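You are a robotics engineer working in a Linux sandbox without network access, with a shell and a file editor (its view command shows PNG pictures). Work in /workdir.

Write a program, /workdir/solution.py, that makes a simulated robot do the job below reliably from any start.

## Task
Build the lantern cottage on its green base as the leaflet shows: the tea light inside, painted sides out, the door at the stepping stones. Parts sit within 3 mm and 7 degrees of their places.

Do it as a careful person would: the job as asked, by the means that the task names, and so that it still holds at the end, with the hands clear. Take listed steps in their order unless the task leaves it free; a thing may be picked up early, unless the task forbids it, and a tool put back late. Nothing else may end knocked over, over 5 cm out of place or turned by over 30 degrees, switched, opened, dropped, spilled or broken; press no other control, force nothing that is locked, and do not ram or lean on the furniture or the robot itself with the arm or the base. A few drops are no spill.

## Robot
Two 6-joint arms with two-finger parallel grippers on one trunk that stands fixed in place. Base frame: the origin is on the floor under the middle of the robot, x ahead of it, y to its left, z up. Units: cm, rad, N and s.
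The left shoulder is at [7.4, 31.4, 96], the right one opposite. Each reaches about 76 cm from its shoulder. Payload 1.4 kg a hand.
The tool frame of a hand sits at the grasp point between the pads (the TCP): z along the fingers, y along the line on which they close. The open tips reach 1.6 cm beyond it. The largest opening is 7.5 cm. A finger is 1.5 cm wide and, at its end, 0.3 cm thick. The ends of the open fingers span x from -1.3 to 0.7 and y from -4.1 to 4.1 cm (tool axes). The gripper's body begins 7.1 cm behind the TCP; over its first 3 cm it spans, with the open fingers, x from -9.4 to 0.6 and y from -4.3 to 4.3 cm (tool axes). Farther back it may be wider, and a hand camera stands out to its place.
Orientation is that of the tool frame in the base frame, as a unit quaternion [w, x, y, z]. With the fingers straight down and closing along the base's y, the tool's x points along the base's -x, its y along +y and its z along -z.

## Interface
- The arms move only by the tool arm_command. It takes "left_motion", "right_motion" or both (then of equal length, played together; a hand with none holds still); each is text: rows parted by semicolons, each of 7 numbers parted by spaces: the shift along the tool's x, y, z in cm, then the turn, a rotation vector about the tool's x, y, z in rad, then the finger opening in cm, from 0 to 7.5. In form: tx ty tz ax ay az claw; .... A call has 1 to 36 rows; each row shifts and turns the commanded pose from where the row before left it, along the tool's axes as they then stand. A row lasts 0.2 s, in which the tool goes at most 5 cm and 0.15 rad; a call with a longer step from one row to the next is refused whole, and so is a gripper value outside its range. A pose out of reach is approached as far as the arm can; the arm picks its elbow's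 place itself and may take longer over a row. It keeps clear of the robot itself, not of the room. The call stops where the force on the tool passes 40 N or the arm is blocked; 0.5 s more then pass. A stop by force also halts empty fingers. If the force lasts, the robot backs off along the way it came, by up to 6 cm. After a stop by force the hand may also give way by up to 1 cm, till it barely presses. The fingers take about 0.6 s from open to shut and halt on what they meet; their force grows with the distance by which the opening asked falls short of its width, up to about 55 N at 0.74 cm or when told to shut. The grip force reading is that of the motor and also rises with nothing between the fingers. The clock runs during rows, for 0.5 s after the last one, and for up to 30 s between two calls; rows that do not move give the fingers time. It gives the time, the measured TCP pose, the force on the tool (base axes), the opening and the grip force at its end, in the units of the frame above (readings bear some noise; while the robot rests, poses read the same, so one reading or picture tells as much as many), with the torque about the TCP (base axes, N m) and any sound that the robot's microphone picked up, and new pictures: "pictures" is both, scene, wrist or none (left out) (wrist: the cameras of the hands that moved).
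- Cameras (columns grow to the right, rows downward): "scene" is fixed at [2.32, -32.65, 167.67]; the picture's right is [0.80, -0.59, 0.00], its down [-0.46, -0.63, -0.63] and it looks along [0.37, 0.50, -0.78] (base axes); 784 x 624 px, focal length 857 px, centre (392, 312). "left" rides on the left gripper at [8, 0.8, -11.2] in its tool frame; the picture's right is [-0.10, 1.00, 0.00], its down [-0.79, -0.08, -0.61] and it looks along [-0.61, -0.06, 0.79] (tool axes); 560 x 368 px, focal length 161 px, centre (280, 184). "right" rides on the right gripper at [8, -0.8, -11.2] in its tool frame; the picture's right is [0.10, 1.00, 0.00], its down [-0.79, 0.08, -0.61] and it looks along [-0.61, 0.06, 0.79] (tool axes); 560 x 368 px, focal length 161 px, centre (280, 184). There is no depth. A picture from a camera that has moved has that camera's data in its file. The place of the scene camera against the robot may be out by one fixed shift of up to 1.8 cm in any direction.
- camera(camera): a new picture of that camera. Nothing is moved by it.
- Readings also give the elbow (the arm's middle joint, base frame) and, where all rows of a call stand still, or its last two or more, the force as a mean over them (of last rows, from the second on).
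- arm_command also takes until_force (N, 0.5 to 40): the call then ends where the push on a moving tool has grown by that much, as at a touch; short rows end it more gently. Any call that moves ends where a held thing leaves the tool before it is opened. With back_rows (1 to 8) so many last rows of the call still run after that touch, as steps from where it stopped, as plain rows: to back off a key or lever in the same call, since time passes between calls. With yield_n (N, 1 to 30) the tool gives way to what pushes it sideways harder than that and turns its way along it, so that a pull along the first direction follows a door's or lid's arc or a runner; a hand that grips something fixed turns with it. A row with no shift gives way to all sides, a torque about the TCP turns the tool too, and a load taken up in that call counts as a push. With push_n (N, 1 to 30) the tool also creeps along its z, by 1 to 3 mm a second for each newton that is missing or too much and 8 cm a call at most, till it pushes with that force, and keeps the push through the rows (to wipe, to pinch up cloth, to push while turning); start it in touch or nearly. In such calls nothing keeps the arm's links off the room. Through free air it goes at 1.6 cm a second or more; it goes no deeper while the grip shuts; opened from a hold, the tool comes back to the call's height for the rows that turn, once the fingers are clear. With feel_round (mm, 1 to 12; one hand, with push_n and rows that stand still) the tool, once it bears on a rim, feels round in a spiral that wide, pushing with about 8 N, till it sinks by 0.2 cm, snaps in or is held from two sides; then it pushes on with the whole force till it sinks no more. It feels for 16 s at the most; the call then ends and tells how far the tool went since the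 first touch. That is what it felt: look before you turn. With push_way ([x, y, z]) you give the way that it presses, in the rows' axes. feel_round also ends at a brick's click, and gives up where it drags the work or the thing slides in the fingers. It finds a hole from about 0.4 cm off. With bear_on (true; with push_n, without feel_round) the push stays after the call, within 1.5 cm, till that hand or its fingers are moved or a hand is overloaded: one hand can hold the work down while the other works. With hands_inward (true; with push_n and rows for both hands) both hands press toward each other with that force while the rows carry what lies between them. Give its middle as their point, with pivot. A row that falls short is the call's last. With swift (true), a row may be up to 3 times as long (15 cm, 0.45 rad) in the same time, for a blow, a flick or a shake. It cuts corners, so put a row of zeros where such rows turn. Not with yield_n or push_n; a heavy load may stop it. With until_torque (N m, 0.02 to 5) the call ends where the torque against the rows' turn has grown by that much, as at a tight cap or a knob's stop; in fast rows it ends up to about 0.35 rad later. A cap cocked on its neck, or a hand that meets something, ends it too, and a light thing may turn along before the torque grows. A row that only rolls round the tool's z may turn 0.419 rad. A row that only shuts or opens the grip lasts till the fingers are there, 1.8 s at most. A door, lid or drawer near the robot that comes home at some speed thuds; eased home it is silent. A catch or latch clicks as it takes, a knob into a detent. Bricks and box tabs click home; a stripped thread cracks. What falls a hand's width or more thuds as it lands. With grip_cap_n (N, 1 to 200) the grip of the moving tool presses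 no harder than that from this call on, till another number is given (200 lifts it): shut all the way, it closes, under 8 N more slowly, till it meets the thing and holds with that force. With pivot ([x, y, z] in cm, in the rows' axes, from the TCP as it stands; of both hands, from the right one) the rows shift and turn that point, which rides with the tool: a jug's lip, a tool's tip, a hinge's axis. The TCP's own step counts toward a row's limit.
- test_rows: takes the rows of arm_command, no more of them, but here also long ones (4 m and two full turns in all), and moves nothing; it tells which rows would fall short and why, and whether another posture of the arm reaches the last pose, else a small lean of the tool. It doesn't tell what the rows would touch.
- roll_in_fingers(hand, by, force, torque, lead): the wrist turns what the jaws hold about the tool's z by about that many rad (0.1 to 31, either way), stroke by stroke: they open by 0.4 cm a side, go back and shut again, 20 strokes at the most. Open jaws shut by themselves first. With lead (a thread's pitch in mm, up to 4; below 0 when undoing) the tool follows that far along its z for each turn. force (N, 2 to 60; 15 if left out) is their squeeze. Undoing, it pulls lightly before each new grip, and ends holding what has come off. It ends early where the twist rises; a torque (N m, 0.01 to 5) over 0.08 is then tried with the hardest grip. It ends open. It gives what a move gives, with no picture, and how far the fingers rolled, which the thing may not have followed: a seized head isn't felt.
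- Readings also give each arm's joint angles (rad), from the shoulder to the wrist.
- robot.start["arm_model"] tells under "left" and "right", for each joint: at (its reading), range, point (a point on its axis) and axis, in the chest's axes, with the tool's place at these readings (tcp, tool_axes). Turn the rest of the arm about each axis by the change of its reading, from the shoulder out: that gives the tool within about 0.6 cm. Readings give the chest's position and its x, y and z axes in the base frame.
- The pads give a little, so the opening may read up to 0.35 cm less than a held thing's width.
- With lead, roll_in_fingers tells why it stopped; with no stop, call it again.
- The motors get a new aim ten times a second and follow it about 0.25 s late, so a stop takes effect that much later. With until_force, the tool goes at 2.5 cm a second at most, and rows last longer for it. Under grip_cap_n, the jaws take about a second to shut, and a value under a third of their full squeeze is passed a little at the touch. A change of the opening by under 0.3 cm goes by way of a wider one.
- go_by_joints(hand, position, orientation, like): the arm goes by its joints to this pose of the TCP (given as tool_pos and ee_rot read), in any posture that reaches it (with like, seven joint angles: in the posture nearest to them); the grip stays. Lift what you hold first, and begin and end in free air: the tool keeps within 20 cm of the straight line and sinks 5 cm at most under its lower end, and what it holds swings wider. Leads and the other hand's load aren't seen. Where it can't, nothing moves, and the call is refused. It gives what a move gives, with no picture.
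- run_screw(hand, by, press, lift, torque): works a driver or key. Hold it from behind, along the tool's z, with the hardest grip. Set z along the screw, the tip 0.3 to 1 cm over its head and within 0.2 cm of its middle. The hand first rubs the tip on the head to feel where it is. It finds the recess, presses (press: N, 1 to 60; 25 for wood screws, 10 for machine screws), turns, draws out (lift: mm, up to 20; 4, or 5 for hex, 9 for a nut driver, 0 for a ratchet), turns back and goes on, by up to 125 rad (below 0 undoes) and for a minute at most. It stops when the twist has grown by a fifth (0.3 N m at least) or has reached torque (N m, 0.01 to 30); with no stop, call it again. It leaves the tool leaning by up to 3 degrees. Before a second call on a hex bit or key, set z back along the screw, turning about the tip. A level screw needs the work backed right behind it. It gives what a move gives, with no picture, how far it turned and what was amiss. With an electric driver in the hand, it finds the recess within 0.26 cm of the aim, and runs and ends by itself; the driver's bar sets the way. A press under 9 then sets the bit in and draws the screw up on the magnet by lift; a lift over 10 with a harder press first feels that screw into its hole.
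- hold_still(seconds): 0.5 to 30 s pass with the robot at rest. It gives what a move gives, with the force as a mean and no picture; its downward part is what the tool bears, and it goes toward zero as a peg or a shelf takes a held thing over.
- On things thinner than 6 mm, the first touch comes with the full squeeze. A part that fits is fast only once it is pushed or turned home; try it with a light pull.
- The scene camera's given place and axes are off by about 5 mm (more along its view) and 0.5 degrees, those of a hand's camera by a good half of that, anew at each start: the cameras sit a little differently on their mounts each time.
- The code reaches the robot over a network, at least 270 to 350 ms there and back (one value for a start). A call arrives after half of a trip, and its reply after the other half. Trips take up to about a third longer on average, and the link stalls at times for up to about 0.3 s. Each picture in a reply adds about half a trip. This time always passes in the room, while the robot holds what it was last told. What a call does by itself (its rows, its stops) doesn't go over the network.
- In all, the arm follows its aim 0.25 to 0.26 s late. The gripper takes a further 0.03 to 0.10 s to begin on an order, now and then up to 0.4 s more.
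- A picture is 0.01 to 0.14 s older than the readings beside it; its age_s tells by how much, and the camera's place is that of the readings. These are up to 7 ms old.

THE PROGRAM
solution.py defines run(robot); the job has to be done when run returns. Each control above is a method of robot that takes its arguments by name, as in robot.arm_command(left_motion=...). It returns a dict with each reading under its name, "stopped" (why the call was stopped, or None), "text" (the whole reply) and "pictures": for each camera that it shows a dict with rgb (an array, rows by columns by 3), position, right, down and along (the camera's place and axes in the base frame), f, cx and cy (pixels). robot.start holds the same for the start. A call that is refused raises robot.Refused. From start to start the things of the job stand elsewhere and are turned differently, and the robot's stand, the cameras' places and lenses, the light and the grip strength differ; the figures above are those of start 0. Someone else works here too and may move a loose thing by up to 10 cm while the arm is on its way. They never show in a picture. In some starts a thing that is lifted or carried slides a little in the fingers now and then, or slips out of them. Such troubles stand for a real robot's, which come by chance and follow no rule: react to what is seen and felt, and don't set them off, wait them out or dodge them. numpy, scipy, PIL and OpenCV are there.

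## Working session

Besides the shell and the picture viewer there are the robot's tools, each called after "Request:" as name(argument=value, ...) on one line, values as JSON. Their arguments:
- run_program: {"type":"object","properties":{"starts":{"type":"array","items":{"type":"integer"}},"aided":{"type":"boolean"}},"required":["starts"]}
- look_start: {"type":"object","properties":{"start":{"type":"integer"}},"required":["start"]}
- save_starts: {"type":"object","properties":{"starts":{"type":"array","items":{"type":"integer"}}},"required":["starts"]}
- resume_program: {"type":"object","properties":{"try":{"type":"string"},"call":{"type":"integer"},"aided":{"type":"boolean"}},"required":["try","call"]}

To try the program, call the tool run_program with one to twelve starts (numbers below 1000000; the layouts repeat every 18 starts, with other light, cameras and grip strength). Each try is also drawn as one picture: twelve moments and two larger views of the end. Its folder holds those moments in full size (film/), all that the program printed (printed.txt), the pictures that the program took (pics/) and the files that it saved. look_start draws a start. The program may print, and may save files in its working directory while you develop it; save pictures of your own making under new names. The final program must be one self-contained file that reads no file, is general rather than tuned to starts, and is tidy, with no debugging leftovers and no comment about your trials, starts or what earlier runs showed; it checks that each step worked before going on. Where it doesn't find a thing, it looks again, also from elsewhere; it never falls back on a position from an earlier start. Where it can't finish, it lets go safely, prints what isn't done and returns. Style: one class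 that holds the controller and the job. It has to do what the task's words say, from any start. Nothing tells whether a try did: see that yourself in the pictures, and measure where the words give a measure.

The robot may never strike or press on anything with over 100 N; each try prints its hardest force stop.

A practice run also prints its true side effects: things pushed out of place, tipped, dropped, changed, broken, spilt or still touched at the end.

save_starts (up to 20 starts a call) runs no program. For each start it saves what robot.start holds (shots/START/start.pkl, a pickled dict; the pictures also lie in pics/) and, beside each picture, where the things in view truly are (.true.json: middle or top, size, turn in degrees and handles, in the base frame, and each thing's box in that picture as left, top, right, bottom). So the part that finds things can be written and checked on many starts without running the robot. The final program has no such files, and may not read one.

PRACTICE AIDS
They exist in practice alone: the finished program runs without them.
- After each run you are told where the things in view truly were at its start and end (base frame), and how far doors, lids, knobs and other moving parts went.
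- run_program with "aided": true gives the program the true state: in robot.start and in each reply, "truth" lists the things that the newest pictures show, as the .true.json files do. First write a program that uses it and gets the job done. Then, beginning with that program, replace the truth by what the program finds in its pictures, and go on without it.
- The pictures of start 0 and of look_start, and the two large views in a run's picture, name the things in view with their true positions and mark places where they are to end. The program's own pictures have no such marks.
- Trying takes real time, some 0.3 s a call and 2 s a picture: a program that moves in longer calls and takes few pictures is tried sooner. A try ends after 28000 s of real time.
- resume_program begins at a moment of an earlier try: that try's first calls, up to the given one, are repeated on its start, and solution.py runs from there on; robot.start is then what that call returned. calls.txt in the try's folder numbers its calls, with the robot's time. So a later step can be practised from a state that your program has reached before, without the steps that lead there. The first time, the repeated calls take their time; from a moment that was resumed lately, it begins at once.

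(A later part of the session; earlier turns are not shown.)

```bash
cd /workdir; sed -n 1,330p src/c_job.py
```

```text
# ---------------------------------------------------------------- how a hand differs from its reading

def error_kernel(hand, first, second):
    """Covariance between the hand's errors at two stacks of read poses."""
    def causes(poses):
        """What shifts of the base and the tool, and turns of the joints and the tool, do to the hand."""
        _, pitch, swing, _ = links(hand, solve(hand, poses)[0])
        effect = np.zeros((len(poses), 6, 12))
        effect[:, :3, :3], effect[:, :3, 3:6] = 0.4 * np.eye(3), 0.2 * poses[:, :3, :3]
        effect[:, 3:, 6] = 2 * DEG * UP
        effect[:, 3:, 7], effect[:, 3:, 8] = 3 * DEG * pitch[:, :3, 1], 3 * DEG * swing[:, :3, 0]
        effect[:, 3:, 9:] = poses[:, :3, :3] * np.array([1, 1, 3]) * DEG
        return effect.reshape(-1, 12)

    apart = (size(first[:, None, :3, 3] - second[:, :3, 3]) / 20)**2
    apart += (3 - np.einsum("aij,bij->ab", first[:, :3, :3], second[:, :3, :3])) / 1.2**2
    return (causes(first) @ causes(second).T + np.kron(np.exp(-apart / 2), spread(0.25, 0.25, 0.25, 0.7, 0.7, 0.7))
            + np.kron(np.exp(-apart * 15), spread(0.06, 0.06, 0.06, 0.2, 0.2, 0.2)))


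def paced(poses, stride, angle):
    """The poses with straight steps between them."""
    steps = [poses[0]]
    for start, end in zip(poses, poses[1:]):
        way = offset(start, end)
        count = int(max(size(way[:3]) / stride, size(way[3:]) / angle)) + 1
        steps += [nudge(start, way * (i + 1) / count) for i in range(count)]
    return np.array(steps)


def ease(count):
    """Shares of a way, one for each row, that start and end gently."""
    share = np.arange(1, count + 1) / count
    return share - np.sin(2 * np.pi * share) / (4 * np.pi)


# ---------------------------------------------------------------- the parts and their ways into the house

def attitudes(shape, tips, yaws):
    """Poses in which a thing may rest on the table: a row of yaws for each tip about its x and y."""
    tipped = np.array([turn("x", x * DEG) @ turn("y", y * DEG) for x, y in tips])
    tipped[:, 2, 3] = TABLE - carry(tipped, shape.points)[..., 2].min(1)
    return turn("z", np.array(yaws) * DEG) @ tipped[:, None]


def grasp_list(spots, yaws, tilts, reaches=0.0):
    """Tool poses that put spots of a part between the pads, each some reach beyond the TCP.

    It costs to hold the part steeply, off centre or by the very tips.
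    """
    spots = np.c_[spots, np.broadcast_to(reaches, len(spots))]
    x, y, z, reach, yaw, tilt = np.array([(*spot, yaw, tilt) for spot, yaw, tilt in product(spots, yaws, tilts)]).T
    return Record(poses=pointing(x, y, z, yaw * DEG, tilt * DEG) @ shift(z=-reach),
                  costs=((tilt - 15) / 35)**2 + (np.hypot(x, y) / 1.5)**2 + (reach - reach.min())**2)


def gives(leans=(0,), twists=(0,), axis="x", height=0.0):
    """Small turns that a part can make where it stands as the fingers shut, with their costs."""
    lean, twist = np.array(list(product(leans, twists)), float).T
    return Record(poses=about((0, 0, height), turn(axis, lean * DEG) @ turn("z", twist * DEG)),
                  costs=(lean / 6.5)**2 + (twist / 13)**2)


def way_in(seat, rows, corner=(0, 0), tips=(0, 0, 0), kept=0.0):
    """The poses by which a part is led to a seat, tipped so that one corner of its foot goes first.

    A row holds the corner's offsets along x and y, away from the part's middle, and its height.
    The part hovers at the first row and is checked at the next two. The others sink the corner and
    press it against the sides that guide it. There the part is righted, but for a share of its
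    lean that is kept.
    """
    out, press = np.sign(corner), np.array(rows[-1][:2])

    def pose(x, y, z, shares=(1, 1, 1)):
        tilt, lean, twist = np.multiply(tips, shares) * (out[0], -out[1], out.prod()) * DEG
        tipped = turn("z", twist) @ turn("y", tilt) @ turn("x", lean)
        return seat @ shift(*out * (x, y), z) @ about((*corner, 0), tipped)

    hover, stage, start, *catch = (pose(*row) for row in rows)
    low = rows[-1][2]
    righting = [pose(*0.9 * press, low - 0.05, (0, 1, 1)), pose(*0.6 * press, low - 0.25, (0, kept, 0))]
    return Record(seat=seat, hover=hover, stage=stage, start=start, catch=np.array(catch), righting=np.array(righting),
                  end=pose(*0.1 * press, -0.3, (0, kept, 0)), corner=np.array([[*corner, 0.0]]),
                  sides=out * np.sign(press), cost=(2.5 * kept)**2)


def way_onto_peg(yaw, x, y):
    """A way for the chimney; it had better press the roof toward the door, where that has less play."""
    way = way_in(shift(0, 3.59, 7.79) @ turn("z", yaw * DEG), CHIMNEY_ROWS, (0.66 * x, 0.66 * y), (9, 9, 0))
    return altered(way, cost=3.0 * (way.seat[1, :2] @ way.sides > 0))


def origin(way):
    """The pose in whose axes a way is given: that of its carrier, or the robot's base."""
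    return where(way.carrier) if way.carrier else np.eye(4)


GABLE_ROWS = [(-1.2, -1.2, 4), (-0.9, -0.9, 1.9), (-0.6, -0.6, 1.2), (-0.4, -0.4, 0.5), (0.55, 0.55, 0.35)]
WALL_ROWS = [(-1.6, -1.2, 4), (-1.2, -0.9, 1.9), (-0.7, -0.6, 1.2),
             (-0.6, -0.4, 0.5), (-0.45, 0.7, 0.45), (0.45, 0.7, 0.3)]
DOOR_ROWS = [(-0.7, 1.6, 4), (-0.7, 1.1, 2), (-0.6, 0.55, 1.4),
             (-0.5, -0.55, 1.1), (-0.4, -0.55, 0.4), (0.55, -0.45, 0.3)]
LIGHT_ROWS = [(-1.2, 0, 4), (-1.0, 0, 1.9), (-0.7, 0, 1.2), (-0.45, 0, 0.45), (0.55, 0, 0.3)]
CHIMNEY_ROWS = [(0.7, 0.7, 4), (0.6, 0.6, 2.2), (0.4, 0.4, 1.5), (0.25, 0.25, 0.85), (-0.35, -0.35, 0.65)]
ROOF_ROWS = [(0, 0, 4), (0, 0, 2), (0, 0, 1.1), (0, 0, 0.3)]
TABLE_ROWS = [(0, 0, 4), (0, 0, 1.5), (0, 0, 0.6), (0, 0, 0.3)]

SIGNS = (-1, 1)
KEPT = (0, 0.4, 0.56)  # a gable might not fall back upright from the last of these leans
TILTS = range(-40, 71, 10)
SQUARE = range(0, 360, 90)
ALL_ROUND = range(0, 360, 15)

# What is known of a kind of thing:
#   yaws, tips      the attitudes in which it is searched for
#   twins           the yaws in which it looks nearly the same
#   leans           how far it may tip over in a slot
#   width, opening  its width between the pads, and how far they open for it
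#   carrier, depth  what its seat is on, and how deep the seat is
#   cover           the later part that shuts it in
THING = Record(yaws=ALL_ROUND, tips=[(0, 0)], twins=[0], leans=[], carrier=None, cover=None)
PANEL = altered(THING, width=1.2, carrier="base", depth=0.8, cover="roof", twins=[0, 180], leans=[-10, 10],
                tips=[(0, 0), (90, 0), (-90, 0), (0, 90), (0, -90)])
GABLE = altered(PANEL, opening=5, gives=gives((0, -5, 5, -10, 10)),
                grasps=grasp_list([(0, 0, 8.3), (0, 0, 7.2), (-1.5, 0, 6.9), (1.5, 0, 6.9)], (0, 180), TILTS))
WALL = altered(PANEL, opening=4.5, gives=gives((0, -5, 5, -10, 10, -14, 14)),
               grasps=grasp_list([(x, 0, 4.9) for x in (-1.2, 0, 1.2)], (0, 180), TILTS))
WALL_KINDS = [altered(WALL, ways=[way_in(shift(3.8 * x, 0, FLOOR) @ turn("z", x * np.pi / 2), WALL_ROWS,
                                         (3.75 * x, 0.6 * y), (-0.7, 10, 0), kept)
                                  for y, kept in product(SIGNS, KEPT)])
              for x in SIGNS]
KINDS = {
    "base": THING,
    "stand": THING,
    "leaflet": altered(THING, yaws=range(-120, -59, 6)),
    "tea light": altered(
        THING, width=3.8, opening=7, carrier="base", depth=0.8, cover="window gable", gives=gives(),
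        yaws=range(0, 360, 60), tips=[(0, 0), (90, 0)], twins=range(0, 360, 2),
        grasps=grasp_list([(0, 0, 1.5), (0, 0, 1.7)], range(0, 360, 20), range(0, 61, 10), 1.0),
        ways=[way_in(shift(z=FLOOR) @ turn("z", yaw * DEG), LIGHT_ROWS, (1.9, 0), (10, 0, 0))
              for yaw in range(0, 360, 30)]),
    "window gable": altered(
        GABLE, ways=[way_in(shift(0, 4.39, FLOOR) @ turn("z", np.pi), GABLE_ROWS,
                            (4.4 * x, 0.6 * y), (3.5, 10, 1.5), kept)
                     for x, y, kept in product(SIGNS, SIGNS, KEPT[:2])]),
    "door gable": altered(
        GABLE, ways=[way_in(shift(0, -4.39, FLOOR), DOOR_ROWS, (4.4 * x, -0.6), (3.5, 10, 0), kept)
                     for x, kept in product(SIGNS, KEPT[:2])]),
    "wall": WALL_KINDS[0],
    "roof": altered(
        THING, width=1.34, opening=4.5, carrier="base", depth=0.62, tips=[(0, 0), (90, 0), (-90, 0)],
        twins=[0, 180], gives=gives((0, -9, 9, -18, 18), (0, -15, 15, -25, 25), "y", 7),
        grasps=grasp_list([(0, y, 7.95) for y in (-1.5, 0, 1.5)], (90, 270), TILTS),
        ways=[altered(way_in(shift(0, y, 5.75), ROOF_ROWS), cost=2 * abs(y)) for y in (0.04, 0.2, -0.13)]),
    "chimney": altered(
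        THING, width=2.33, opening=5, carrier="roof", depth=1.1, gives=gives(twists=(0, -10, 10, -20, 20, -30, 30)),
        yaws=range(0, 180, 36), tips=[(0, 0), (90, 0)], twins=SQUARE,
        grasps=grasp_list([(0, 0, 2.0), (0, 0, 2.4), (0, 0, 1.7)], SQUARE, [*range(-20, 51, 10), 53], (0, 0, 1.8)),
        ways=[way_onto_peg(*choice) for choice in product(SQUARE, SIGNS, SIGNS)]),
}
STEPS = [["tea light"], ["window gable"], ["first wall", "second wall"], ["door gable"], ["roof"], ["chimney"]]
ORDER = sum(STEPS, [])

# How far a thing may have strayed between two pictures.
ON_TABLE = spread(0.3, 0.3, 0.001, 0.002, 0.002, 2)
IN_PLACE = spread(0.1, 0.1, 0.02, 0.5, 0.5, 0.5)
LEANING = spread(0.1, 0.1, 0.05, 2, 2, 0.5)
LET_GO = spread(0.3, 0.3, 0.3, 3, 3, 3)
IN_FINGERS = spread(0.04, 0.03, 0.04, 0.3, 0.4, 0.3)
JUST_TAKEN = spread(0.12, 0.03, 0.15, 0.3, 0.7, 0.3)
SLID = spread(0.13, 0.03, 0.13, 0.3, 4, 0.3)
PUSHED = spread(0.5, 0.03, 0.5, 0.3, 8, 0.3)
IN_PADS = np.array([1, 0, 1, 0, 1, 0])  # the ways in which a thing can move between the pads

PARK = {hand: pointing(26, 36 * side, 98, 0.2 * side) for hand, side in SIDE.items()}
LOOKOUTS = [(hand, pointing(x, y * side, z, yaw * side, tilt))
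            for pair in (((32, 22, 98, -0.2, 0.25), (48, 16, 100, -0.1, 0.5)),
                         ((42, 34, 96, 0, 0.35), (36, 2, 96, -0.5, 0.3)))
            for hand, side in SIDE.items() for x, y, z, yaw, tilt in pair]


def kit():
    """The things of the job, none of them found yet."""
    def thing(name, kind, parent=None, y=0.0):
        pose = shift(0, y, 0.7 if parent else TABLE)
        things[name] = frame(name, pose, parent, MODELS[kind], kind=KINDS[kind],
                             known=False, placed=False, aside=False, failures=0, tried=[], rest=None)
        things[name].lost = not parent
        expect(things[name], pose, IN_PLACE if parent else ON_TABLE)
        return things[name]

    things = {}
    thing("base", "base")
    thing("leaflet", "leaflet")
    for gable, wall in (("window gable", "first wall"), ("door gable", "second wall")):
        stand = thing(gable + "'s stand", "stand")
        thing(gable, gable, stand, 3.5)
        thing(wall, "wall", stand, -3.5)
    things["second wall"].kind = WALL_KINDS[1]
    for name in ("roof", "tea light", "chimney"):
        thing(name, name)
    return things


def doubtful(item, seen):
    """Whether too little of a thing's edges was found; paper and what stands in the house show theirs poorly."""
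    if item.placed or item.name == "leaflet":
        return seen.length > 60 and seen.share < 0.25
    return seen.length > 14 and seen.share < 0.42


class Setback(Exception):
    """A step did not work out."""


class CottageBuilder:
    """Moves the arms, keeps track of the things and builds the cottage."""

    def __init__(self, robot):
        self.robot = robot
        self.random = np.random.default_rng(0)
        self.things = kit()
        self.table = np.array(box(70, 130, 53, 5))
        self.command = {hand: read_pose(robot.start, hand) for hand in SIDE}
        self.opening = dict.fromkeys(SIDE, OPEN)
        self.errors = {hand: [] for hand in SIDE}  # read poses, with the nudges to the poses that pictures showed
        self.sag = dict.fromkeys(SIDE, np.zeros(6))  # what has to be added to an aim for the hand to get there
        self.bare_sag = dict(self.sag)  # the same without a load
        self.margin = dict.fromkeys(SIDE, 0.0)  # more room for an arm that has touched something
        self.leaning = False
        self.future = {}  # parts as they will stand later, while a plan looks ahead
        self.tools, self.mounts, self.cameras, self.grips, self.aims = {}, {}, {}, {}, {}
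        self.reply = robot.start
        for hand, reading in self.command.items():
            self.grips[hand] = frame(hand + " grip", np.eye(4))
            self.mounts[hand] = inverse(reading) @ camera_pose(robot.start["pictures"][hand])
            self.cameras[hand] = frame(hand + " camera", self.mounts[hand])
            expect(self.cameras[hand], self.mounts[hand], spread(0.3, 0.3, 0.3, 0.3, 0.3, 0.3))
        self.take(robot.start)

    # ------------------------------------------------------------ where the hands truly are

    def expected_error(self, hand, readings):
        """The nudges from read poses to the true ones, and the covariance of the first."""
        own = error_kernel(hand, readings[:1], readings[:1])
        if not self.errors[hand]:
            return np.zeros((len(readings), 6)), own
        known, errors = map(np.array, zip(*self.errors[hand][-40:]))
        age = np.arange(len(known))[::-1]
        noise = np.kron(np.diag(np.minimum(1 + 3 * age**2, 40)), spread(0.015, 0.015, 0.015, 0.05, 0.05, 0.05))
        cross = error_kernel(hand, known, readings)
        gain = np.linalg.solve(error_kernel(hand, known, known) + noise, np.c_[errors.ravel(), cross[:, :6]])
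        return (gain[:, 0] @ cross).reshape(-1, 6), own - cross[:, :6].T @ gain[:, 1:]

    def readings_for(self, hand, poses, rounds=3):
        """What the hand will read when it truly is at these poses."""
        readings = poses
        for _ in range(rounds):
            readings = nudge(poses, -self.expected_error(hand, readings)[0])
        return readings

    def note(self, hand, reading):
        """Sets up a new frame for a hand from its read pose."""
        error, cov = self.expected_error(hand, reading[None])
        tool = frame(hand, reading, shape=hand_model(self.reply[hand + "_gripper_width"]), reading=reading)
        expect(tool, nudge(reading, error[0]), cov + spread(0.15, 0.15, 0.15, 0.5, 0.5, 0.5))
        self.tools[hand] = self.grips[hand].parent = tool
        self.cameras[hand] = altered(self.cameras[hand], parent=tool)

    def take(self, reply):
        self.reply = reply
        for hand in SIDE:
            self.note(hand, read_pose(reply, hand))

    def load(self, hand):
        """The part that a hand holds, if any."""
        return next((item for item in self.things.values() if item.parent is self.grips[hand]), None)

    def grasp_on(self, part):
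        """The tool's pose on the part that it holds."""
        return inverse(part.parent.pose @ part.pose)

    # ------------------------------------------------------------ room to move

    def room(self, hand, poses, opening, load=None, without=None):
        """The least gap between the arm, with its load, and everything else."""
        balls = hand_balls(opening)
        if load:
            balls = np.r_[balls, np.pad(carry(inverse(self.grasp_on(load)), load.shape.outline), ((0, 0), (0, 1)))]
        middles, radii = arm_balls(hand, solve(hand, poses)[0])
        points = np.concatenate([carry(poses, balls[:, :3]), middles], -2)
        radii = np.r_[balls[:, 3], radii + self.margin[hand]]
        x, y, z = np.moveaxis(points, -1, 0)
        gap = np.minimum(z - TABLE, self.table[:, 1].max() - y)
        for item in {**self.things, **self.future}.values():
            if item.known and item is not without and not rides_on(item, self.tools[hand]):
                gap = np.minimum(gap, distance(item.shape, where(item), points, 8))
        from_trunk = np.maximum(x - 16, z - 104) - radii
        return np.minimum(gap - radii, 5 * from_trunk).min(-1)

    def route(self, hand, goal):
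        """Joint angles of the corners of a short and roomy way to a pose."""
        ends = np.array([self.tools[hand].pose, goal])
        opening, load = self.opening[hand], self.load(hand)
        tightest = self.room(hand, ends, opening, load).min()
        least = min(0.6 * tightest, tightest - 0.2, 1.2)
        joints = solve(hand, ends)[0]
        share = np.clip(self.random.uniform(-0.6, 1.6, (700, 1)), 0, 1)
        drift = self.random.normal(0, 1, (700, 6)) * (5, 5, 4, 0.1, 0.1, 0.15) + (-4, 0, 5, 0, 0, 0)
        drift *= self.random.uniform(0.2, 1.8, (700, 1))
        vias = nudge(links(hand, joints[0] + share * (joints[1] - joints[0]))[3], drift)
        vias = vias[solve(hand, self.readings_for(hand, vias, 1))[1] > 2]
        vias = vias[self.room(hand, vias, opening, load) > 2][:80]
        joints = np.r_[joints, solve(hand, vias)[0]]
        lengths = size((joints[:, None] - joints) * (45, 35, 35, 22, 18, 10))
        costs, tested = lengths + 3, set()
        while True:
            total, before = dijkstra(costs, indices=1, return_predecessors=True)
            if not total[0] < 1e5:
                raise Setback(f"no free way for the {hand} hand")
            way = [0]
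            while way[-1] != 1:
                way.append(before[way[-1]])
            fresh = {(min(leg), max(leg)) for leg in zip(way, way[1:])} - tested
            if not fresh:
                return joints[way]
            tested |= fresh
            for a, b in fresh:
```

```bash
cd /workdir; sed -n 330,640p src/c_job.py
```

```text
            for a, b in fresh:
                poses = links(hand, np.linspace(joints[a], joints[b], int(lengths[a, b]) + 3))[3]
                room = self.room(hand, poses, opening, load)
                costs[a, b] += (np.maximum(3.5 - room, 0)**3).sum() + 1e5 * (room.min() < least)
                costs[b, a] = costs[a, b]

    def standoff(self, hand, pose, opening):
        """A pose nearby with the fingers clear of the part, from which they can slide straight onto it."""
        back, up = lattice(np.arange(0, 7.1, 1), np.arange(0, 6.1, 1.5)).T
        shares = np.array([1, 0.7, 0.45, 0.2])[:, None]
        poses = shift(z=shares * up) @ pose @ shift(z=-shares * back)
        room = self.room(hand, poses, opening)
        slack = solve(hand, self.readings_for(hand, poses[0], 1))[1]
        costs = 3 * np.maximum(2.6 - room[0], 0)**2 + 10 * np.maximum(1 - room.min(0), 0)**2
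        costs += np.maximum(3 - slack, 0)**2 + 50 * (slack < 0.5) + 0.1 * back + 0.15 * up
        return poses[0, costs.argmin()]

    # ------------------------------------------------------------ moving

    def play(self, hand, commands):
        """Sends commanded poses as rows, and checks that they ran and that the load is still held."""
        for first in range(0, len(commands), 36):
            rows, pose = [], self.command[hand]
            for command in commands[first:first + 36]:
                row = between(pose, command)
                row = np.r_[row[:3].round(2), row[3:].round(4)]
                rows.append(" ".join(f"{value:.4f}" for value in (*row, self.opening[hand])))
                pose = pose @ step(row)
            self.take(self.robot.arm_command(**{hand + "_motion": "; ".join(rows)}))
            text, load = self.reply["text"], self.load(hand)
            short = self.reply["stopped"] or "out of reach" in text
            self.command[hand] = nudge(self.tools[hand].reading, self.sag[hand]) if short else pose
            if load and self.reply[hand + "_gripper_width"] < 0.6 * load.kind.width:
                self.unload(hand, load)
                load.lost = True
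                raise Setback(f"the {load.name} slipped out of the fingers")
            if "leant on" in text and not self.leaning:
                self.margin[hand] += 1
            self.leaning, was_leaning = "leant on" in text, self.leaning
            if short or (self.leaning and not was_leaning):
                raise Setback(f"the {hand} arm didn't get through")

    def unload(self, hand, part):
        """Takes a part to be out of the hand, at the place that it last left or came to."""
        part.parent, pose = part.rest
        part.aside, self.sag[hand] = False, self.bare_sag[hand]
        expect(part, pose, IN_PLACE if part.parent else ON_TABLE)

    def drive(self, hand, readings, free=True):
        """Goes from the first read pose through the others, making up for the arm's sag and friction.

        What the hand misses the last one by in free air tells more about its sag.
        """
        joints = solve(hand, nudge(readings, self.sag[hand]))[0]
        leads = JOINT_FRICTION * np.clip(np.diff(joints, axis=0) / (0.02 * DEG), -1, 1)
        self.aims[hand] = readings[-1]
        self.play(hand, paced([self.command[hand], *links(hand, joints[1:] + leads)[3]], 4.5, 0.14)[1:])
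        if free:
            miss, most = offset(self.tools[hand].reading, readings[-1]), np.repeat([0.5, DEG], 3)
            self.sag[hand] = self.sag[hand] + 0.6 * np.clip(miss, -most, most)

    def travel(self, hand, goal, opening=None):
        """Goes to a pose by a free way, with the other hand parked."""
        if goal is not PARK[hand]:
            self.park(OTHER[hand])
        if opening is not None:
            self.opening[hand] = opening
        corners = self.route(hand, goal)
        readings = [self.tools[hand].reading]
        for a, b in zip(corners, corners[1:]):
            steps = links(hand, np.linspace(a, b, 21))[3]
            steps = between(steps[:-1], steps[1:])
            count = int(20 * max(size(steps[:, :3]).max() / 2.6, size(steps[:, 3:]).max() / 0.085)) + 2
            readings += list(self.readings_for(hand, links(hand, a + ease(count)[:, None] * (b - a))[3]))
        self.drive(hand, np.array(readings))

    def park(self, hand):
        if size(self.tools[hand].pose[:3, 3] - PARK[hand][:3, 3]) > 6:
            self.travel(hand, PARK[hand])

    def glide(self, hand, goal, pace=0.7):
        """Goes straight to a pose through free air."""
        self.drive(hand, paced([self.tools[hand].reading, *self.readings_for(hand, goal[None])], pace, 0.08 * pace))

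    def press(self, hand, goals):
        """Aims slowly through poses from the last aim, while what the hand holds may rub on things."""
        readings = self.readings_for(hand, np.reshape(goals, (-1, 4, 4)))
        self.drive(hand, paced([self.aims[hand], *readings], 0.22, 0.02), free=False)

    def aim(self, hand, goal, tolerance, crowded=True):
        """Brings the hand to a pose that is worked out anew from each picture; tells whether it got there."""
        for _ in range(4):
            self.glide(hand, goal(), 0.3 if crowded else 0.7)
            self.look(hand, crowded=crowded)
            miss = size(offset(self.tools[hand].pose, goal()) * (1, 1, 0.5, 4, 4, 4))
            if miss < tolerance or (crowded and miss > 1):
                break
        return miss < tolerance + 0.3

    def set_fingers(self, hand, opening):
        """Opens or shuts the fingers; returns the width that they come to."""
        self.opening[hand] = opening
        self.play(hand, [self.command[hand]])
        return self.reply[hand + "_gripper_width"]

    # ------------------------------------------------------------ looking

    def view(self, hand):
        """Takes a picture with a hand's camera."""
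        picture = self.robot.camera(camera=hand)["pictures"][hand]
        self.note(hand, camera_pose(picture) @ inverse(self.mounts[hand]))
        hands = list(self.tools.values())
        return view_of(picture, self.cameras[hand], hands=hands, bodies=hands, tool=self.tools[hand])

    def stage(self, views, sought=None):
        """Puts the things whose places are known into the views, and returns them."""
        things = [item for item in self.things.values()
                  if not missing(item) or item is sought or (rides_on(item, sought) and not item.lost)]
        for view in views:
            view.bodies, view.table = view.hands + things, self.table
        return things

    def places(self, margin):
        """Points on the table, at least that far from its edge."""
        grid = lattice(np.arange(15.0, 90), np.arange(-60.0, 75))
        return grid[inside(self.table, grid) > margin]

    def find(self, item, views, reach=np.inf, fallen=False):
        """Searches the views for a thing on the table, with what stands on it; tells how well it was seen."""
        members = [other for other in self.stage(views, item) if rides_on(other, item)]
        before, last = altered(item), where(item)
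        places = self.places(1)
        places = places[size(places - last[:2, 3]) < reach]
        kind, item.parent, best = item.kind, None, None
        tips = kind.tips if fallen else kind.tips[:1]
        guesses = search(views, item, attitudes(item.shape, tips, kind.yaws), places)
        for guess in guesses + [before.prior] * (item.known and not before.parent):
            expect(item, guess, spread(3, 3, 2, 4, 4, 10) if item.name == "base" else spread(2, 2, 0.2, 1, 1, 10))
            seen = fit(views, [item], members, WIDE if item.shape.radius > 10 else NEAR).values()
            merit = sum(one.length * (one.share - 0.6) for one in seen) - 1.5
            sound = all(one.share > 0.5 for one in seen if one.length > 30)
            if sound and any(shows(view, item) for view in views) and merit > (best.merit if best else 0):
                twins = turn("z", np.array(kind.twins if item.known else [0]) * DEG)
                twin = twins[np.einsum("aij,ij->a", (item.pose @ twins)[:, :3, :3], last[:3, :3]).argmax()]
                level = nudge(guess, offset(guess, item.pose) * (1, 1, 0, 0, 0, 1))
                best = Record(merit=merit, pose=item.pose @ twin, level=level @ twin)
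        if best:
            expect(item, best.level, ON_TABLE)
            item.pose, item.lost, item.placed = best.pose, False, False
            for member in members:
                member.known = True
        else:
            vars(item).update(vars(before))
        return best

    def follow(self, item, views):
        """Fits a thing that may not be quite where it was, along with the hands; tells whether that went well."""
        things, tools = self.stage(views, item), [view.tool for view in views]
        before = [altered(one) for one in (item, *tools)]
        for stages in (NEAR, WIDE) if item.parent else (NEAR,):
            expect(item, item.pose, LET_GO if item.parent else 9 * ON_TABLE)
            seen = fit(views, [item, *tools], things, stages)
            members = [seen[one.name] for one in things if rides_on(one, item)]
            if any(one.length > 14 and one.share > 0.62 for one in members):
                expect(item, item.pose, IN_PLACE if item.parent else ON_TABLE)
                item.lost = False
                self.judge(item)
                return True
            if stages is NEAR:
                lost = item.lost or doubtful(item, seen[item.name])
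            for one, old in zip((item, *tools), before):
                vars(one).update(vars(old))
        item.lost, item.placed = lost, item.placed and not lost
        return False

    def seat_of(self, part):
        """The way whose seat the part's foot is down in, if any."""
        kind = part.kind
        if kind.carrier and not missing(part) and not missing(self.things[kind.carrier]):
            pose = inverse(where(self.things[kind.carrier])) @ where(part)
            way = min(kind.ways, key=lambda way: size(between(way.seat, pose)[3:]) + way.cost)
            foot = part.shape.points[part.shape.points[:, 2] < 0.1]
            moves = carry(inverse(way.seat) @ pose, foot) - foot
            if moves[:, 2].max() < 0.7 * kind.depth and size(moves[:, :2].mean(0)) < 0.45 and size(moves).max() < 1:
                return way
        return None

    def judge(self, part):
        """Notes whether a part stands upright in its seat."""
        way = self.seat_of(part)
        part.placed = bool(way) and where(part)[2, 2] > np.cos(5 * DEG)
        if part.placed:
            part.parent = self.things[part.kind.carrier]
            expect(part, way.seat, IN_PLACE)

    def shut_in(self, item):
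        """Whether a part is in its place behind a later one, so that it can't have moved."""
        return item.placed and item.kind.cover and self.things[item.kind.cover].placed

    def review(self, item, views, urgent):
        """Looks for a thing where it was, then around there, and if it is urgent, on the whole table."""
        was_lost = item.lost
        if not item.known:
            self.find(item, views)
        elif not self.follow(item, views):
            if not item.parent and (urgent or item.lost and not was_lost):
                self.find(item, views, 13)
            if item.lost and urgent:
                self.find(item, views, fallen=True)

    def examine(self, views, wanted=None, crowded=False):
        """Corrects the poses of the hands and the things by the views; tells how well each thing was seen."""
        tools = [view.tool for view in views]
        held = self.load(tools[-1].name)
        urgent = [item.name for item in lineage(wanted)] if wanted else []
        starts = [tool.pose for tool in tools]
        for stages in (WIDE if np.trace(tools[0].cov[3:, 3:]) > (2.5 * DEG)**2 else NEAR, WIDE):
            marks = [item for item in self.stage(views) if item is not held and item is not wanted]
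            for tool, start in zip(tools, starts):
                tool.pose = start
            seen = fit(views, tools, marks, stages)
            strays = [item.name for item in marks if seen[item.name].length > 14 and seen[item.name].share < 0.42]
            if len(strays) < sum(one.length > 14 for one in seen.values()) / 2 or stages is WIDE:
                break
        for item in self.things.values():
            if wanted and (item.placed or item is wanted) and item.kind.leans and item.parent and not missing(item):
                self.check_turns(item, views, turn("x", np.array(item.kind.leans) * DEG), LEANING, NEAR)
            unsure = item.lost or item.name in urgent or (item.name in strays and not self.shut_in(item))
            if unsure and not (item.parent and missing(item.parent)):
                self.review(item, views, item.name in urgent)
        if held and not crowded:
            self.check_grip(held, views)
        elif not held and wanted is self.things["roof"] and not missing(wanted):
            self.check_turns(wanted, views, [turn("z", np.pi)], IN_PLACE, FINE)
        things = self.stage(views)
        free = [item for item in things if not any(item.parent is grip for grip in self.grips.values())]
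        seen = fit(views, tools + free + ([held.parent] if held else []), things, FINE)
        for item in free:
            if not item.placed:
                item.prior = item.pose
        for tool in tools:
            self.errors[tool.name].append((tool.reading, offset(tool.reading, tool.pose)))
        return seen

    def check_turns(self, part, views, turns, cov, stages):
        """Turns a part's model if its edges clearly show it so: a panel leaning, or the peg at the roof's far end."""
        self.stage(views)
        before = altered(part)
        expect(part, before.pose, IN_PLACE)
        best = Record(votes=fit(views, [part], [part], FINE)[part.name].votes + 1, pose=None)
        for change in turns:
            expect(part, before.pose @ change, cov)
            votes = fit(views, [part], [part], stages)[part.name].votes
            if votes > best.votes:
                best = Record(votes=votes, pose=part.pose, prior=before.prior @ change)
        vars(part).update(vars(before))
        if best.pose is not None:
            part.pose, part.prior = best.pose, best.prior
            self.judge(part)

    def check_grip(self, part, views):
        """Finds how the part lies between the pads: as before, slid down by its weight, or pushed any way."""
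        grip, best = part.parent, None
        self.stage(views)
        prior, fresh = grip.prior, grip.cov[0, 0] > IN_FINGERS[0, 0] * 2
        down = np.r_[-(prior @ part.pose)[:3, 2], 0, 0, 0] * IN_PADS
        sliding = SLID + np.outer(down, down) * 0.3**2
        guesses = [(0, 0, JUST_TAKEN if fresh else IN_FINGERS, FINE, 0), (0, 0, PUSHED, WIDE, 5)]
        guesses += [(0.4, angle, sliding, NEAR, 1.5) for angle in (0, -5, 5)]
        guesses += [(sunk, 0, sliding, NEAR, 4) for sunk in (1.3, 2.2, 3.1)]
        for sunk, angle, cov, stages, cost in guesses:
            expect(grip, nudge(prior, sunk * down), cov)
            grip.pose = grip.pose @ turn("y", angle * DEG)
            seen = fit(views, [grip], [part], stages)[part.name]
            moved = between(grip.prior, grip.pose)
            merit = 4 * seen.votes + sum(colour_gain(view, part, prior) for view in views) / 100
            merit -= cost + moved @ np.linalg.solve(grip.cov, moved) / 2
            if not best or merit > best.merit:
                best = Record(merit=merit, pose=grip.pose, slid=fresh or cost > 0)
        expect(grip, step(between(np.eye(4), best.pose) * IN_PADS) if best.slid else prior, IN_FINGERS)
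        grip.pose = best.pose

    def look(self, hand, wanted=None, crowded=False):
        """Takes and uses a picture; where it is crowded around a held part, that is taken not to have slid."""
        return self.examine([self.view(hand)], wanted, crowded)

    def survey(self):
        """Finds the base from both hands, which ties their views together, and then the other things."""
        base, views, sightings = self.things["base"], [], []
        for hand, pose in LOOKOUTS:
            self.travel(hand, pose)
            views.append(self.view(hand))
            self.cameras[hand].prior = self.cameras[hand].pose
            self.stage(views)
            fit(views[-1:], [self.cameras[hand]], [self.tools[hand]], NEAR)
            best = self.find(base, views[-1:])
            if best and best.merit > 15:
                sightings.append((best, views[-1]))
            if len(views) % 4 == 0 and len({view.tool.name for _, view in sightings}) == 2:
                break
        if not sightings:
            raise Setback("the base was not found")
        surest = max((best for best, _ in sightings), key=lambda best: best.merit)
        expect(base, surest.level, 100 * ON_TABLE)
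        sightings = [(best, view) for best, view in sightings if size(offset(best.pose, surest.pose)[3:]) < 0.4]
        for best, view in sightings:
            view.tool.pose = base.pose @ inverse(best.pose) @ view.tool.pose
        views = [view for _, view in sightings]
        self.stage(views)
        fit(views, [base] + [view.tool for view in views], [base], FINE)
        expect(base, base.pose, 0.1 * ON_TABLE)
```

```bash
cd /workdir; sed -n 640,931p src/c_job.py
```

```text
        expect(base, base.pose, 0.1 * ON_TABLE)
        self.table = cv2.convexHull(np.concatenate([table_top(view) for view in views]).astype(np.float32))[:, 0]
        self.examine(views)
        self.take(self.reply)

    def seek(self, item):
        """Looks for a lost thing from one place after another, the nearest first."""
        best_spot = where(item)[:2, 3] - (10, 0)
        for hand, pose in sorted(LOOKOUTS, key=lambda lookout: size(lookout[1][:2, 3] - best_spot)):
            if missing(item):
                self.travel(hand, pose)
                self.look(hand, item)
        if missing(item):
            raise Setback(f"the {item.name} was not found")

    # ------------------------------------------------------------ choosing how to hold and carry a part

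    def strain(self, hand, poses, opening, part):
        """What it costs to work at these poses, for reach and for room."""
        cost = np.full(poses.shape[:-2], 200.0)
        worth = solve(hand, poses)[1] > -1.5
        if worth.any():
            readings = self.readings_for(hand, poses[worth], 1)
            slack = np.minimum(solve(hand, readings)[1], solve(hand, shift(z=3.5) @ readings)[1] + 1)
            room = self.room(hand, poses[worth], opening, without=part)
            cost[worth] = (0.15 * np.maximum(6 - slack, 0)**2 + 8 * np.maximum(2 - slack, 0)**2 + 100 * (slack < 0.5)
                           + 4 * np.maximum(1.2 - room, 0)**2 + 100 * (room < 0.1))
        return cost

    def taking(self, hand, part, poses, grasps):
        """The costs of taking a part that stands at these poses, by pose, give and grasp."""
        kind = part.kind
        turns = kind.gives.poses if poses.ndim == 2 else kind.gives.poses[:1]
        tools = poses[..., None, None, :, :] @ turns[:, None] @ grasps
        return self.strain(hand, tools, kind.opening, part) + kind.gives.costs[:len(turns), None]

    def putting(self, hand, part, ways, grasps):
        """The costs of leading a part along these ways, by way and grasp."""
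        poses = np.array([origin(way) @ [way.start, shift(z=0.3) @ way.righting[0], shift(z=0.3) @ way.end]
                          for way in ways])
        strains = self.strain(hand, poses[:, :, None] @ grasps, part.kind.width + 1.5, part)
        return strains.max(1) + np.array([way.cost for way in ways])[:, None]

    def seats(self, part):
        """The ways to the part's seat; those that it has failed on cost more, and all do with a grasp that fails."""
        carrier = self.future.get(part.kind.carrier, self.things[part.kind.carrier])
        toll = 40 * (part.failures > 2 and not self.future and part.parent in self.grips.values())
        return [altered(way, carrier=carrier, index=i, cost=way.cost + 0.7 * part.tried.count(i) + toll)
                for i, way in enumerate(part.kind.ways)]

    def outlook(self, part, poses):
        """What it will cost to bring a part from these poses to its seat, once the steps before it are done."""
        for name in ORDER[:ORDER.index(part.name)]:
            item = self.things[name]
            self.future[name] = altered(item, parent=self.things["base"], pose=item.kind.ways[0].seat, known=True)
        grasps, costs = part.kind.grasps, np.full(len(poses), np.inf)
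        for hand in SIDE:
            onward = self.putting(hand, part, self.seats(part), grasps.poses).min(0) + grasps.costs
            good = np.argsort(onward)[:max(12, 200 // len(poses))]
            taking = self.taking(hand, part, poses, grasps.poses[good])[:, 0]
            costs = np.minimum(costs, (taking + onward[good]).min(1))
        self.future.clear()
        return costs

    def stopovers(self, part):
        """Ways to free places on the table, each with the cost of getting on from there with a new grasp."""
        reach = size(part.shape.points[:, :2]).max()
        places = self.places(reach)
        places = np.pad(places[places[:, 0] < 62], ((0, 0), (0, 1)), constant_values=TABLE)
        gaps = inside(self.table, places[:, :2]) - reach + 0.5
        for item in self.things.values():
            if item.known and item is not part:
                gaps = np.minimum(gaps, distance(item.shape, where(item), places + UP, 20) - reach)
        free = self.random.choice(np.flatnonzero(gaps >= min(0.5, gaps.max())), 500)
        poses = shift(*places[free].T) @ turn("z", self.random.uniform(0, 2 * np.pi, len(free)))
        costs = np.minimum(self.outlook(part, poses), 60) + np.maximum(2.5 - gaps[free], 0)**4
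        return [altered(way_in(poses[i], TABLE_ROWS), carrier=None, index=None, cost=costs[i] + 5)
                for i in np.argsort(costs)[:200]]

    def plan(self, part):
        """The cheapest hand, grasp and way that take a part to its seat, if need be by a stop on the table."""
        kind, offers = part.kind, []
        for hand in SIDE:
            if part.parent is self.grips[hand]:
                offers = [Record(hand=hand, grasps=self.grasp_on(part)[None], costs=np.zeros(1), gives=[np.eye(4)])]
                break
            costs = self.taking(hand, part, where(part), kind.grasps.poses) + kind.grasps.costs
            costs += self.random.uniform(0, 1.5 * part.failures, costs.shape[1])
            good = np.argsort(costs.min(0))[:60]
            offers.append(Record(hand=hand, grasps=kind.grasps.poses[good], costs=costs.min(0)[good],
                                 gives=kind.gives.poses[costs.argmin(0)[good]]))
        best = Record(cost=np.inf)
        for list_ways, count in ((self.seats, None), (self.stopovers, 15))[part.aside:]:
            if best.cost > 7:
                ways = list_ways(part)
                for offer in offers:
                    costs = self.putting(offer.hand, part, ways, offer.grasps[:count]) + offer.costs[:count]
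                    way, grasp = np.unravel_index(costs.argmin(), costs.shape)
                    if costs[way, grasp] < best.cost:
                        best = Record(cost=costs[way, grasp], hand=offer.hand, grasp=offer.grasps[grasp],
                                      give=offer.gives[grasp], way=ways[way], part=part)
        return best

    def plan_walls(self, walls):
        """Shares the two seats out between the walls, and gives the plan for the one that is easier."""
        choices = []
        for kinds in permutations(WALL_KINDS):
            walls[0].kind, walls[1].kind = kinds
            choices.append((kinds, [self.plan(wall) for wall in walls]))
        kinds, plans = min(choices, key=lambda choice: sum(plan.cost for plan in choice[1]))
        walls[0].kind, walls[1].kind = kinds
        return min(plans, key=lambda plan: plan.cost)

    # ------------------------------------------------------------ taking and placing

    def pick(self, part, plan):
        """Takes a part; lifts it clear, unless it only leans in its seat and can be righted there."""
        hand, kind, planned, seat = plan.hand, part.kind, where(part), self.seat_of(part)

        def goal():
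            if part.placed or size(offset(planned, where(part)) * (1, 1, 1, 8, 8, 8)) > 2:
                raise Setback(f"the {part.name} is not where it was")
            return where(part) @ plan.give @ plan.grasp

        part.failures += 1
        self.travel(hand, self.standoff(hand, goal(), kind.opening), kind.opening)
        self.look(hand, part)
        if missing(part):
            raise Setback(f"the {part.name} is not to be seen")
        self.glide(hand, goal() @ shift(z=-0.8))
        self.look(hand)
        if not self.aim(hand, goal, 0.3) or abs(self.set_fingers(hand, 0) - kind.width) > 0.45:
            raise Setback(f"the fingers missed the {part.name}")
        in_fingers, stood = between(self.tools[hand].pose, goal()) * IN_PADS, where(part) @ plan.give
        self.bare_sag[hand] = self.sag[hand]
        part.rest = part.parent, part.pose if part.parent else part.prior
        part.parent, part.pose, part.failures, part.lost = self.grips[hand], inverse(plan.grasp), 0, False
        expect(part.parent, step(in_fingers), JUST_TAKEN)
        if seat and self.settle(hand, part, altered(seat, carrier=self.things[kind.carrier])):
            return
        self.lift(hand, stood[:3, 2] if stood[2, 2] > 0.8 else UP)
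        if size(part.parent.pose[:3, 3] - in_fingers[:3]) > 0.7:
            self.press(hand, shift(z=-0.2) @ stood @ self.grasp_on(part))
            self.let_go(hand, part)
            raise Setback(f"the {part.name} slid down as it was lifted")

    def lift(self, hand, way=UP):
        self.glide(hand, shift(*3.5 * way) @ self.tools[hand].pose)
        self.look(hand)

    def let_go(self, hand, part):
        """Opens the fingers as far as there is room, draws them off and looks at the part."""
        width, pose = part.kind.width, self.tools[hand].pose
        opening = next((width + more for more in (3, 2.2) if self.room(hand, pose, width + more) > 0.7), width + 1.5)
        self.unload(hand, part)
        self.judge(part)
        self.set_fingers(hand, opening)
        self.glide(hand, self.standoff(hand, pose, opening))
        self.look(hand, part)

    def tool_poses(self, part, way, poses):
        """Where the hand must be for its part to be at these poses of a way."""
        if way.carrier and missing(way.carrier):
            raise Setback(f"the {way.carrier.name} is not where it was")
        return origin(way) @ poses @ self.grasp_on(part)

    def lead_in(self, hand, part, way):
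        """Slides the part's low corner against the sides that guide it and rights it; tells whether it caught.

        Where the corner is short of a side the hand aims farther, but not so far as to drag the house along.
        """
        self.press(hand, self.tool_poses(part, way, way.catch))
        for _ in range(4):
            self.look(hand, crowded=True)
            seat = where(way.carrier) @ way.seat
            miss = (carry(inverse(seat) @ where(part), way.corner) - way.corner)[0]
            lag = (offset(self.tools[hand].reading, self.aims[hand])[:3] @ seat[:3, :3])[:2]
            beyond, below = way.sides * miss[:2], part.kind.depth - miss[2]
            short = np.where(way.sides, beyond, -np.abs(miss[:2])) < (-0.3 if below > 0.35 else -0.2)
            stuck = short & (np.abs(lag) > 1.1)
            if beyond.max() > 0.45:
                return False
            if below > 0.1 and (short == stuck).all():
                self.press(hand, self.tool_poses(part, way, way.righting))
                return True
            push = np.clip(lag + short * (0.2 * way.sides - miss[:2]), -1.3, 1.3) - lag
            push = np.r_[push, 0.25 if stuck.any() else 0.08 if short.any() else -0.25]
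            farther = shift(*seat[:3, :3] @ push) @ self.aims[hand]
            self.drive(hand, paced([self.aims[hand], farther], 0.2, 1), free=False)
        return False

    def place(self, part, plan):
        """Leads the held part along its way and lets go if it went in or stands on the table; else lifts it."""
        hand, way, guided = plan.hand, plan.way, plan.way.sides.any()
        part.failures += 1
        part.tried.append(way.index)
        self.travel(hand, self.tool_poses(part, way, way.hover))
        part.rest = way.carrier, way.seat
        self.look(hand, self.things["base"] if way.carrier else None)
        tolerance = 0.3 if guided or not way.carrier else 0.13
        free = (self.aim(hand, lambda: self.tool_poses(part, way, way.stage), 0.35, crowded=False)
                and self.aim(hand, lambda: self.tool_poses(part, way, way.start), tolerance))
        if not free and not way.carrier:
            self.let_go(hand, part)
        elif not free or (guided and not self.lead_in(hand, part, way)) or not self.settle(hand, part, way):
            self.press(hand, self.tools[hand].pose)
            self.lift(hand)

    def settle(self, hand, part, way):
        """Presses the held part home, and lets go if it is down; tells whether it did."""
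        self.press(hand, self.tool_poses(part, way, way.end))
        self.look(hand, crowded=True)
        if way.carrier and not self.seat_of(part):
            return False
        part.rest = way.carrier, way.seat
        self.let_go(hand, part)
        return True

    # ------------------------------------------------------------ the job

    def due(self):
        """The parts of the first step that isn't done."""
        steps = ([self.things[name] for name in names if not self.things[name].placed] for names in STEPS)
        return next((parts for parts in steps if parts), [])

    def advance(self, parts):
        """Does the next thing toward getting one of these parts into the house, or setting another aside."""
        held = self.load("left") or self.load("right")
        if held:
            held.aside = not any(part is held for part in parts)
        parts = [held] if held else [item for item in self.things.values() if item.aside] or parts
        for item in [self.things["base"], self.things[parts[0].kind.carrier]] + parts:
            if missing(item):
                return self.seek(item)
        plan = self.plan_walls(parts) if len(parts) == 2 else self.plan(parts[0])
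        if plan.cost > 90:
            plan.part.aside = False
            raise Setback(f"the {plan.part.name} is out of reach")
        if held:
            self.place(held, plan)
        else:
            self.pick(plan.part, plan)

    def back_off(self):
        """Draws each hand clear of whatever it is near."""
        for hand in SIDE:
            load = self.load(hand)
            if not load and self.opening[hand] == 0:
                self.set_fingers(hand, min(self.reply[hand + "_gripper_width"] + 2.5, OPEN))
            pose = self.tools[hand].pose
            if self.room(hand, pose, self.opening[hand], load) < 1.2:
                self.glide(hand, shift(z=3) @ pose if load else self.standoff(hand, pose, self.opening[hand]))
                self.look(hand)

    def attempt(self, action, *arguments):
        """Does something, and backs off if that goes wrong; tells whether it worked."""
        try:
            action(*arguments)
            return True
        except (Setback, ValueError, self.robot.Refused) as setback:
            print(f"Setback: {setback}.")
            if action != self.back_off:
                self.attempt(self.back_off)
            return False

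    def prepare(self):
        """Looks for what the survey missed; marks the chimney to be moved first if the house would hem it in."""
        for item in self.things.values():
            if not item.known:
                self.attempt(self.seek, item)
        chimney = self.things["chimney"]
        chimney.aside = chimney.known and bool(self.outlook(chimney, where(chimney)[None])[0] > 20)

    def build(self):
        """Does the job as far as it can be done, sets down what is still held and parks the hands."""
        if any(self.attempt(self.survey) for _ in range(2)):
            self.attempt(self.prepare)
            setbacks = 0
            for _ in range(80):
                if self.due() and setbacks < 15:
                    setbacks += not self.attempt(self.advance, self.due())
        for _ in range(4):
            if self.load("left") or self.load("right"):
                self.attempt(self.advance, [])
        for hand in (*SIDE, *SIDE):
            self.attempt(self.park, hand)
        left = [name for name in ORDER if not self.things[name].placed]
        print("Not in place: " + ", ".join(left) + "." if left else "The cottage is built.")


def run(robot):
    CottageBuilder(robot).build()
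```

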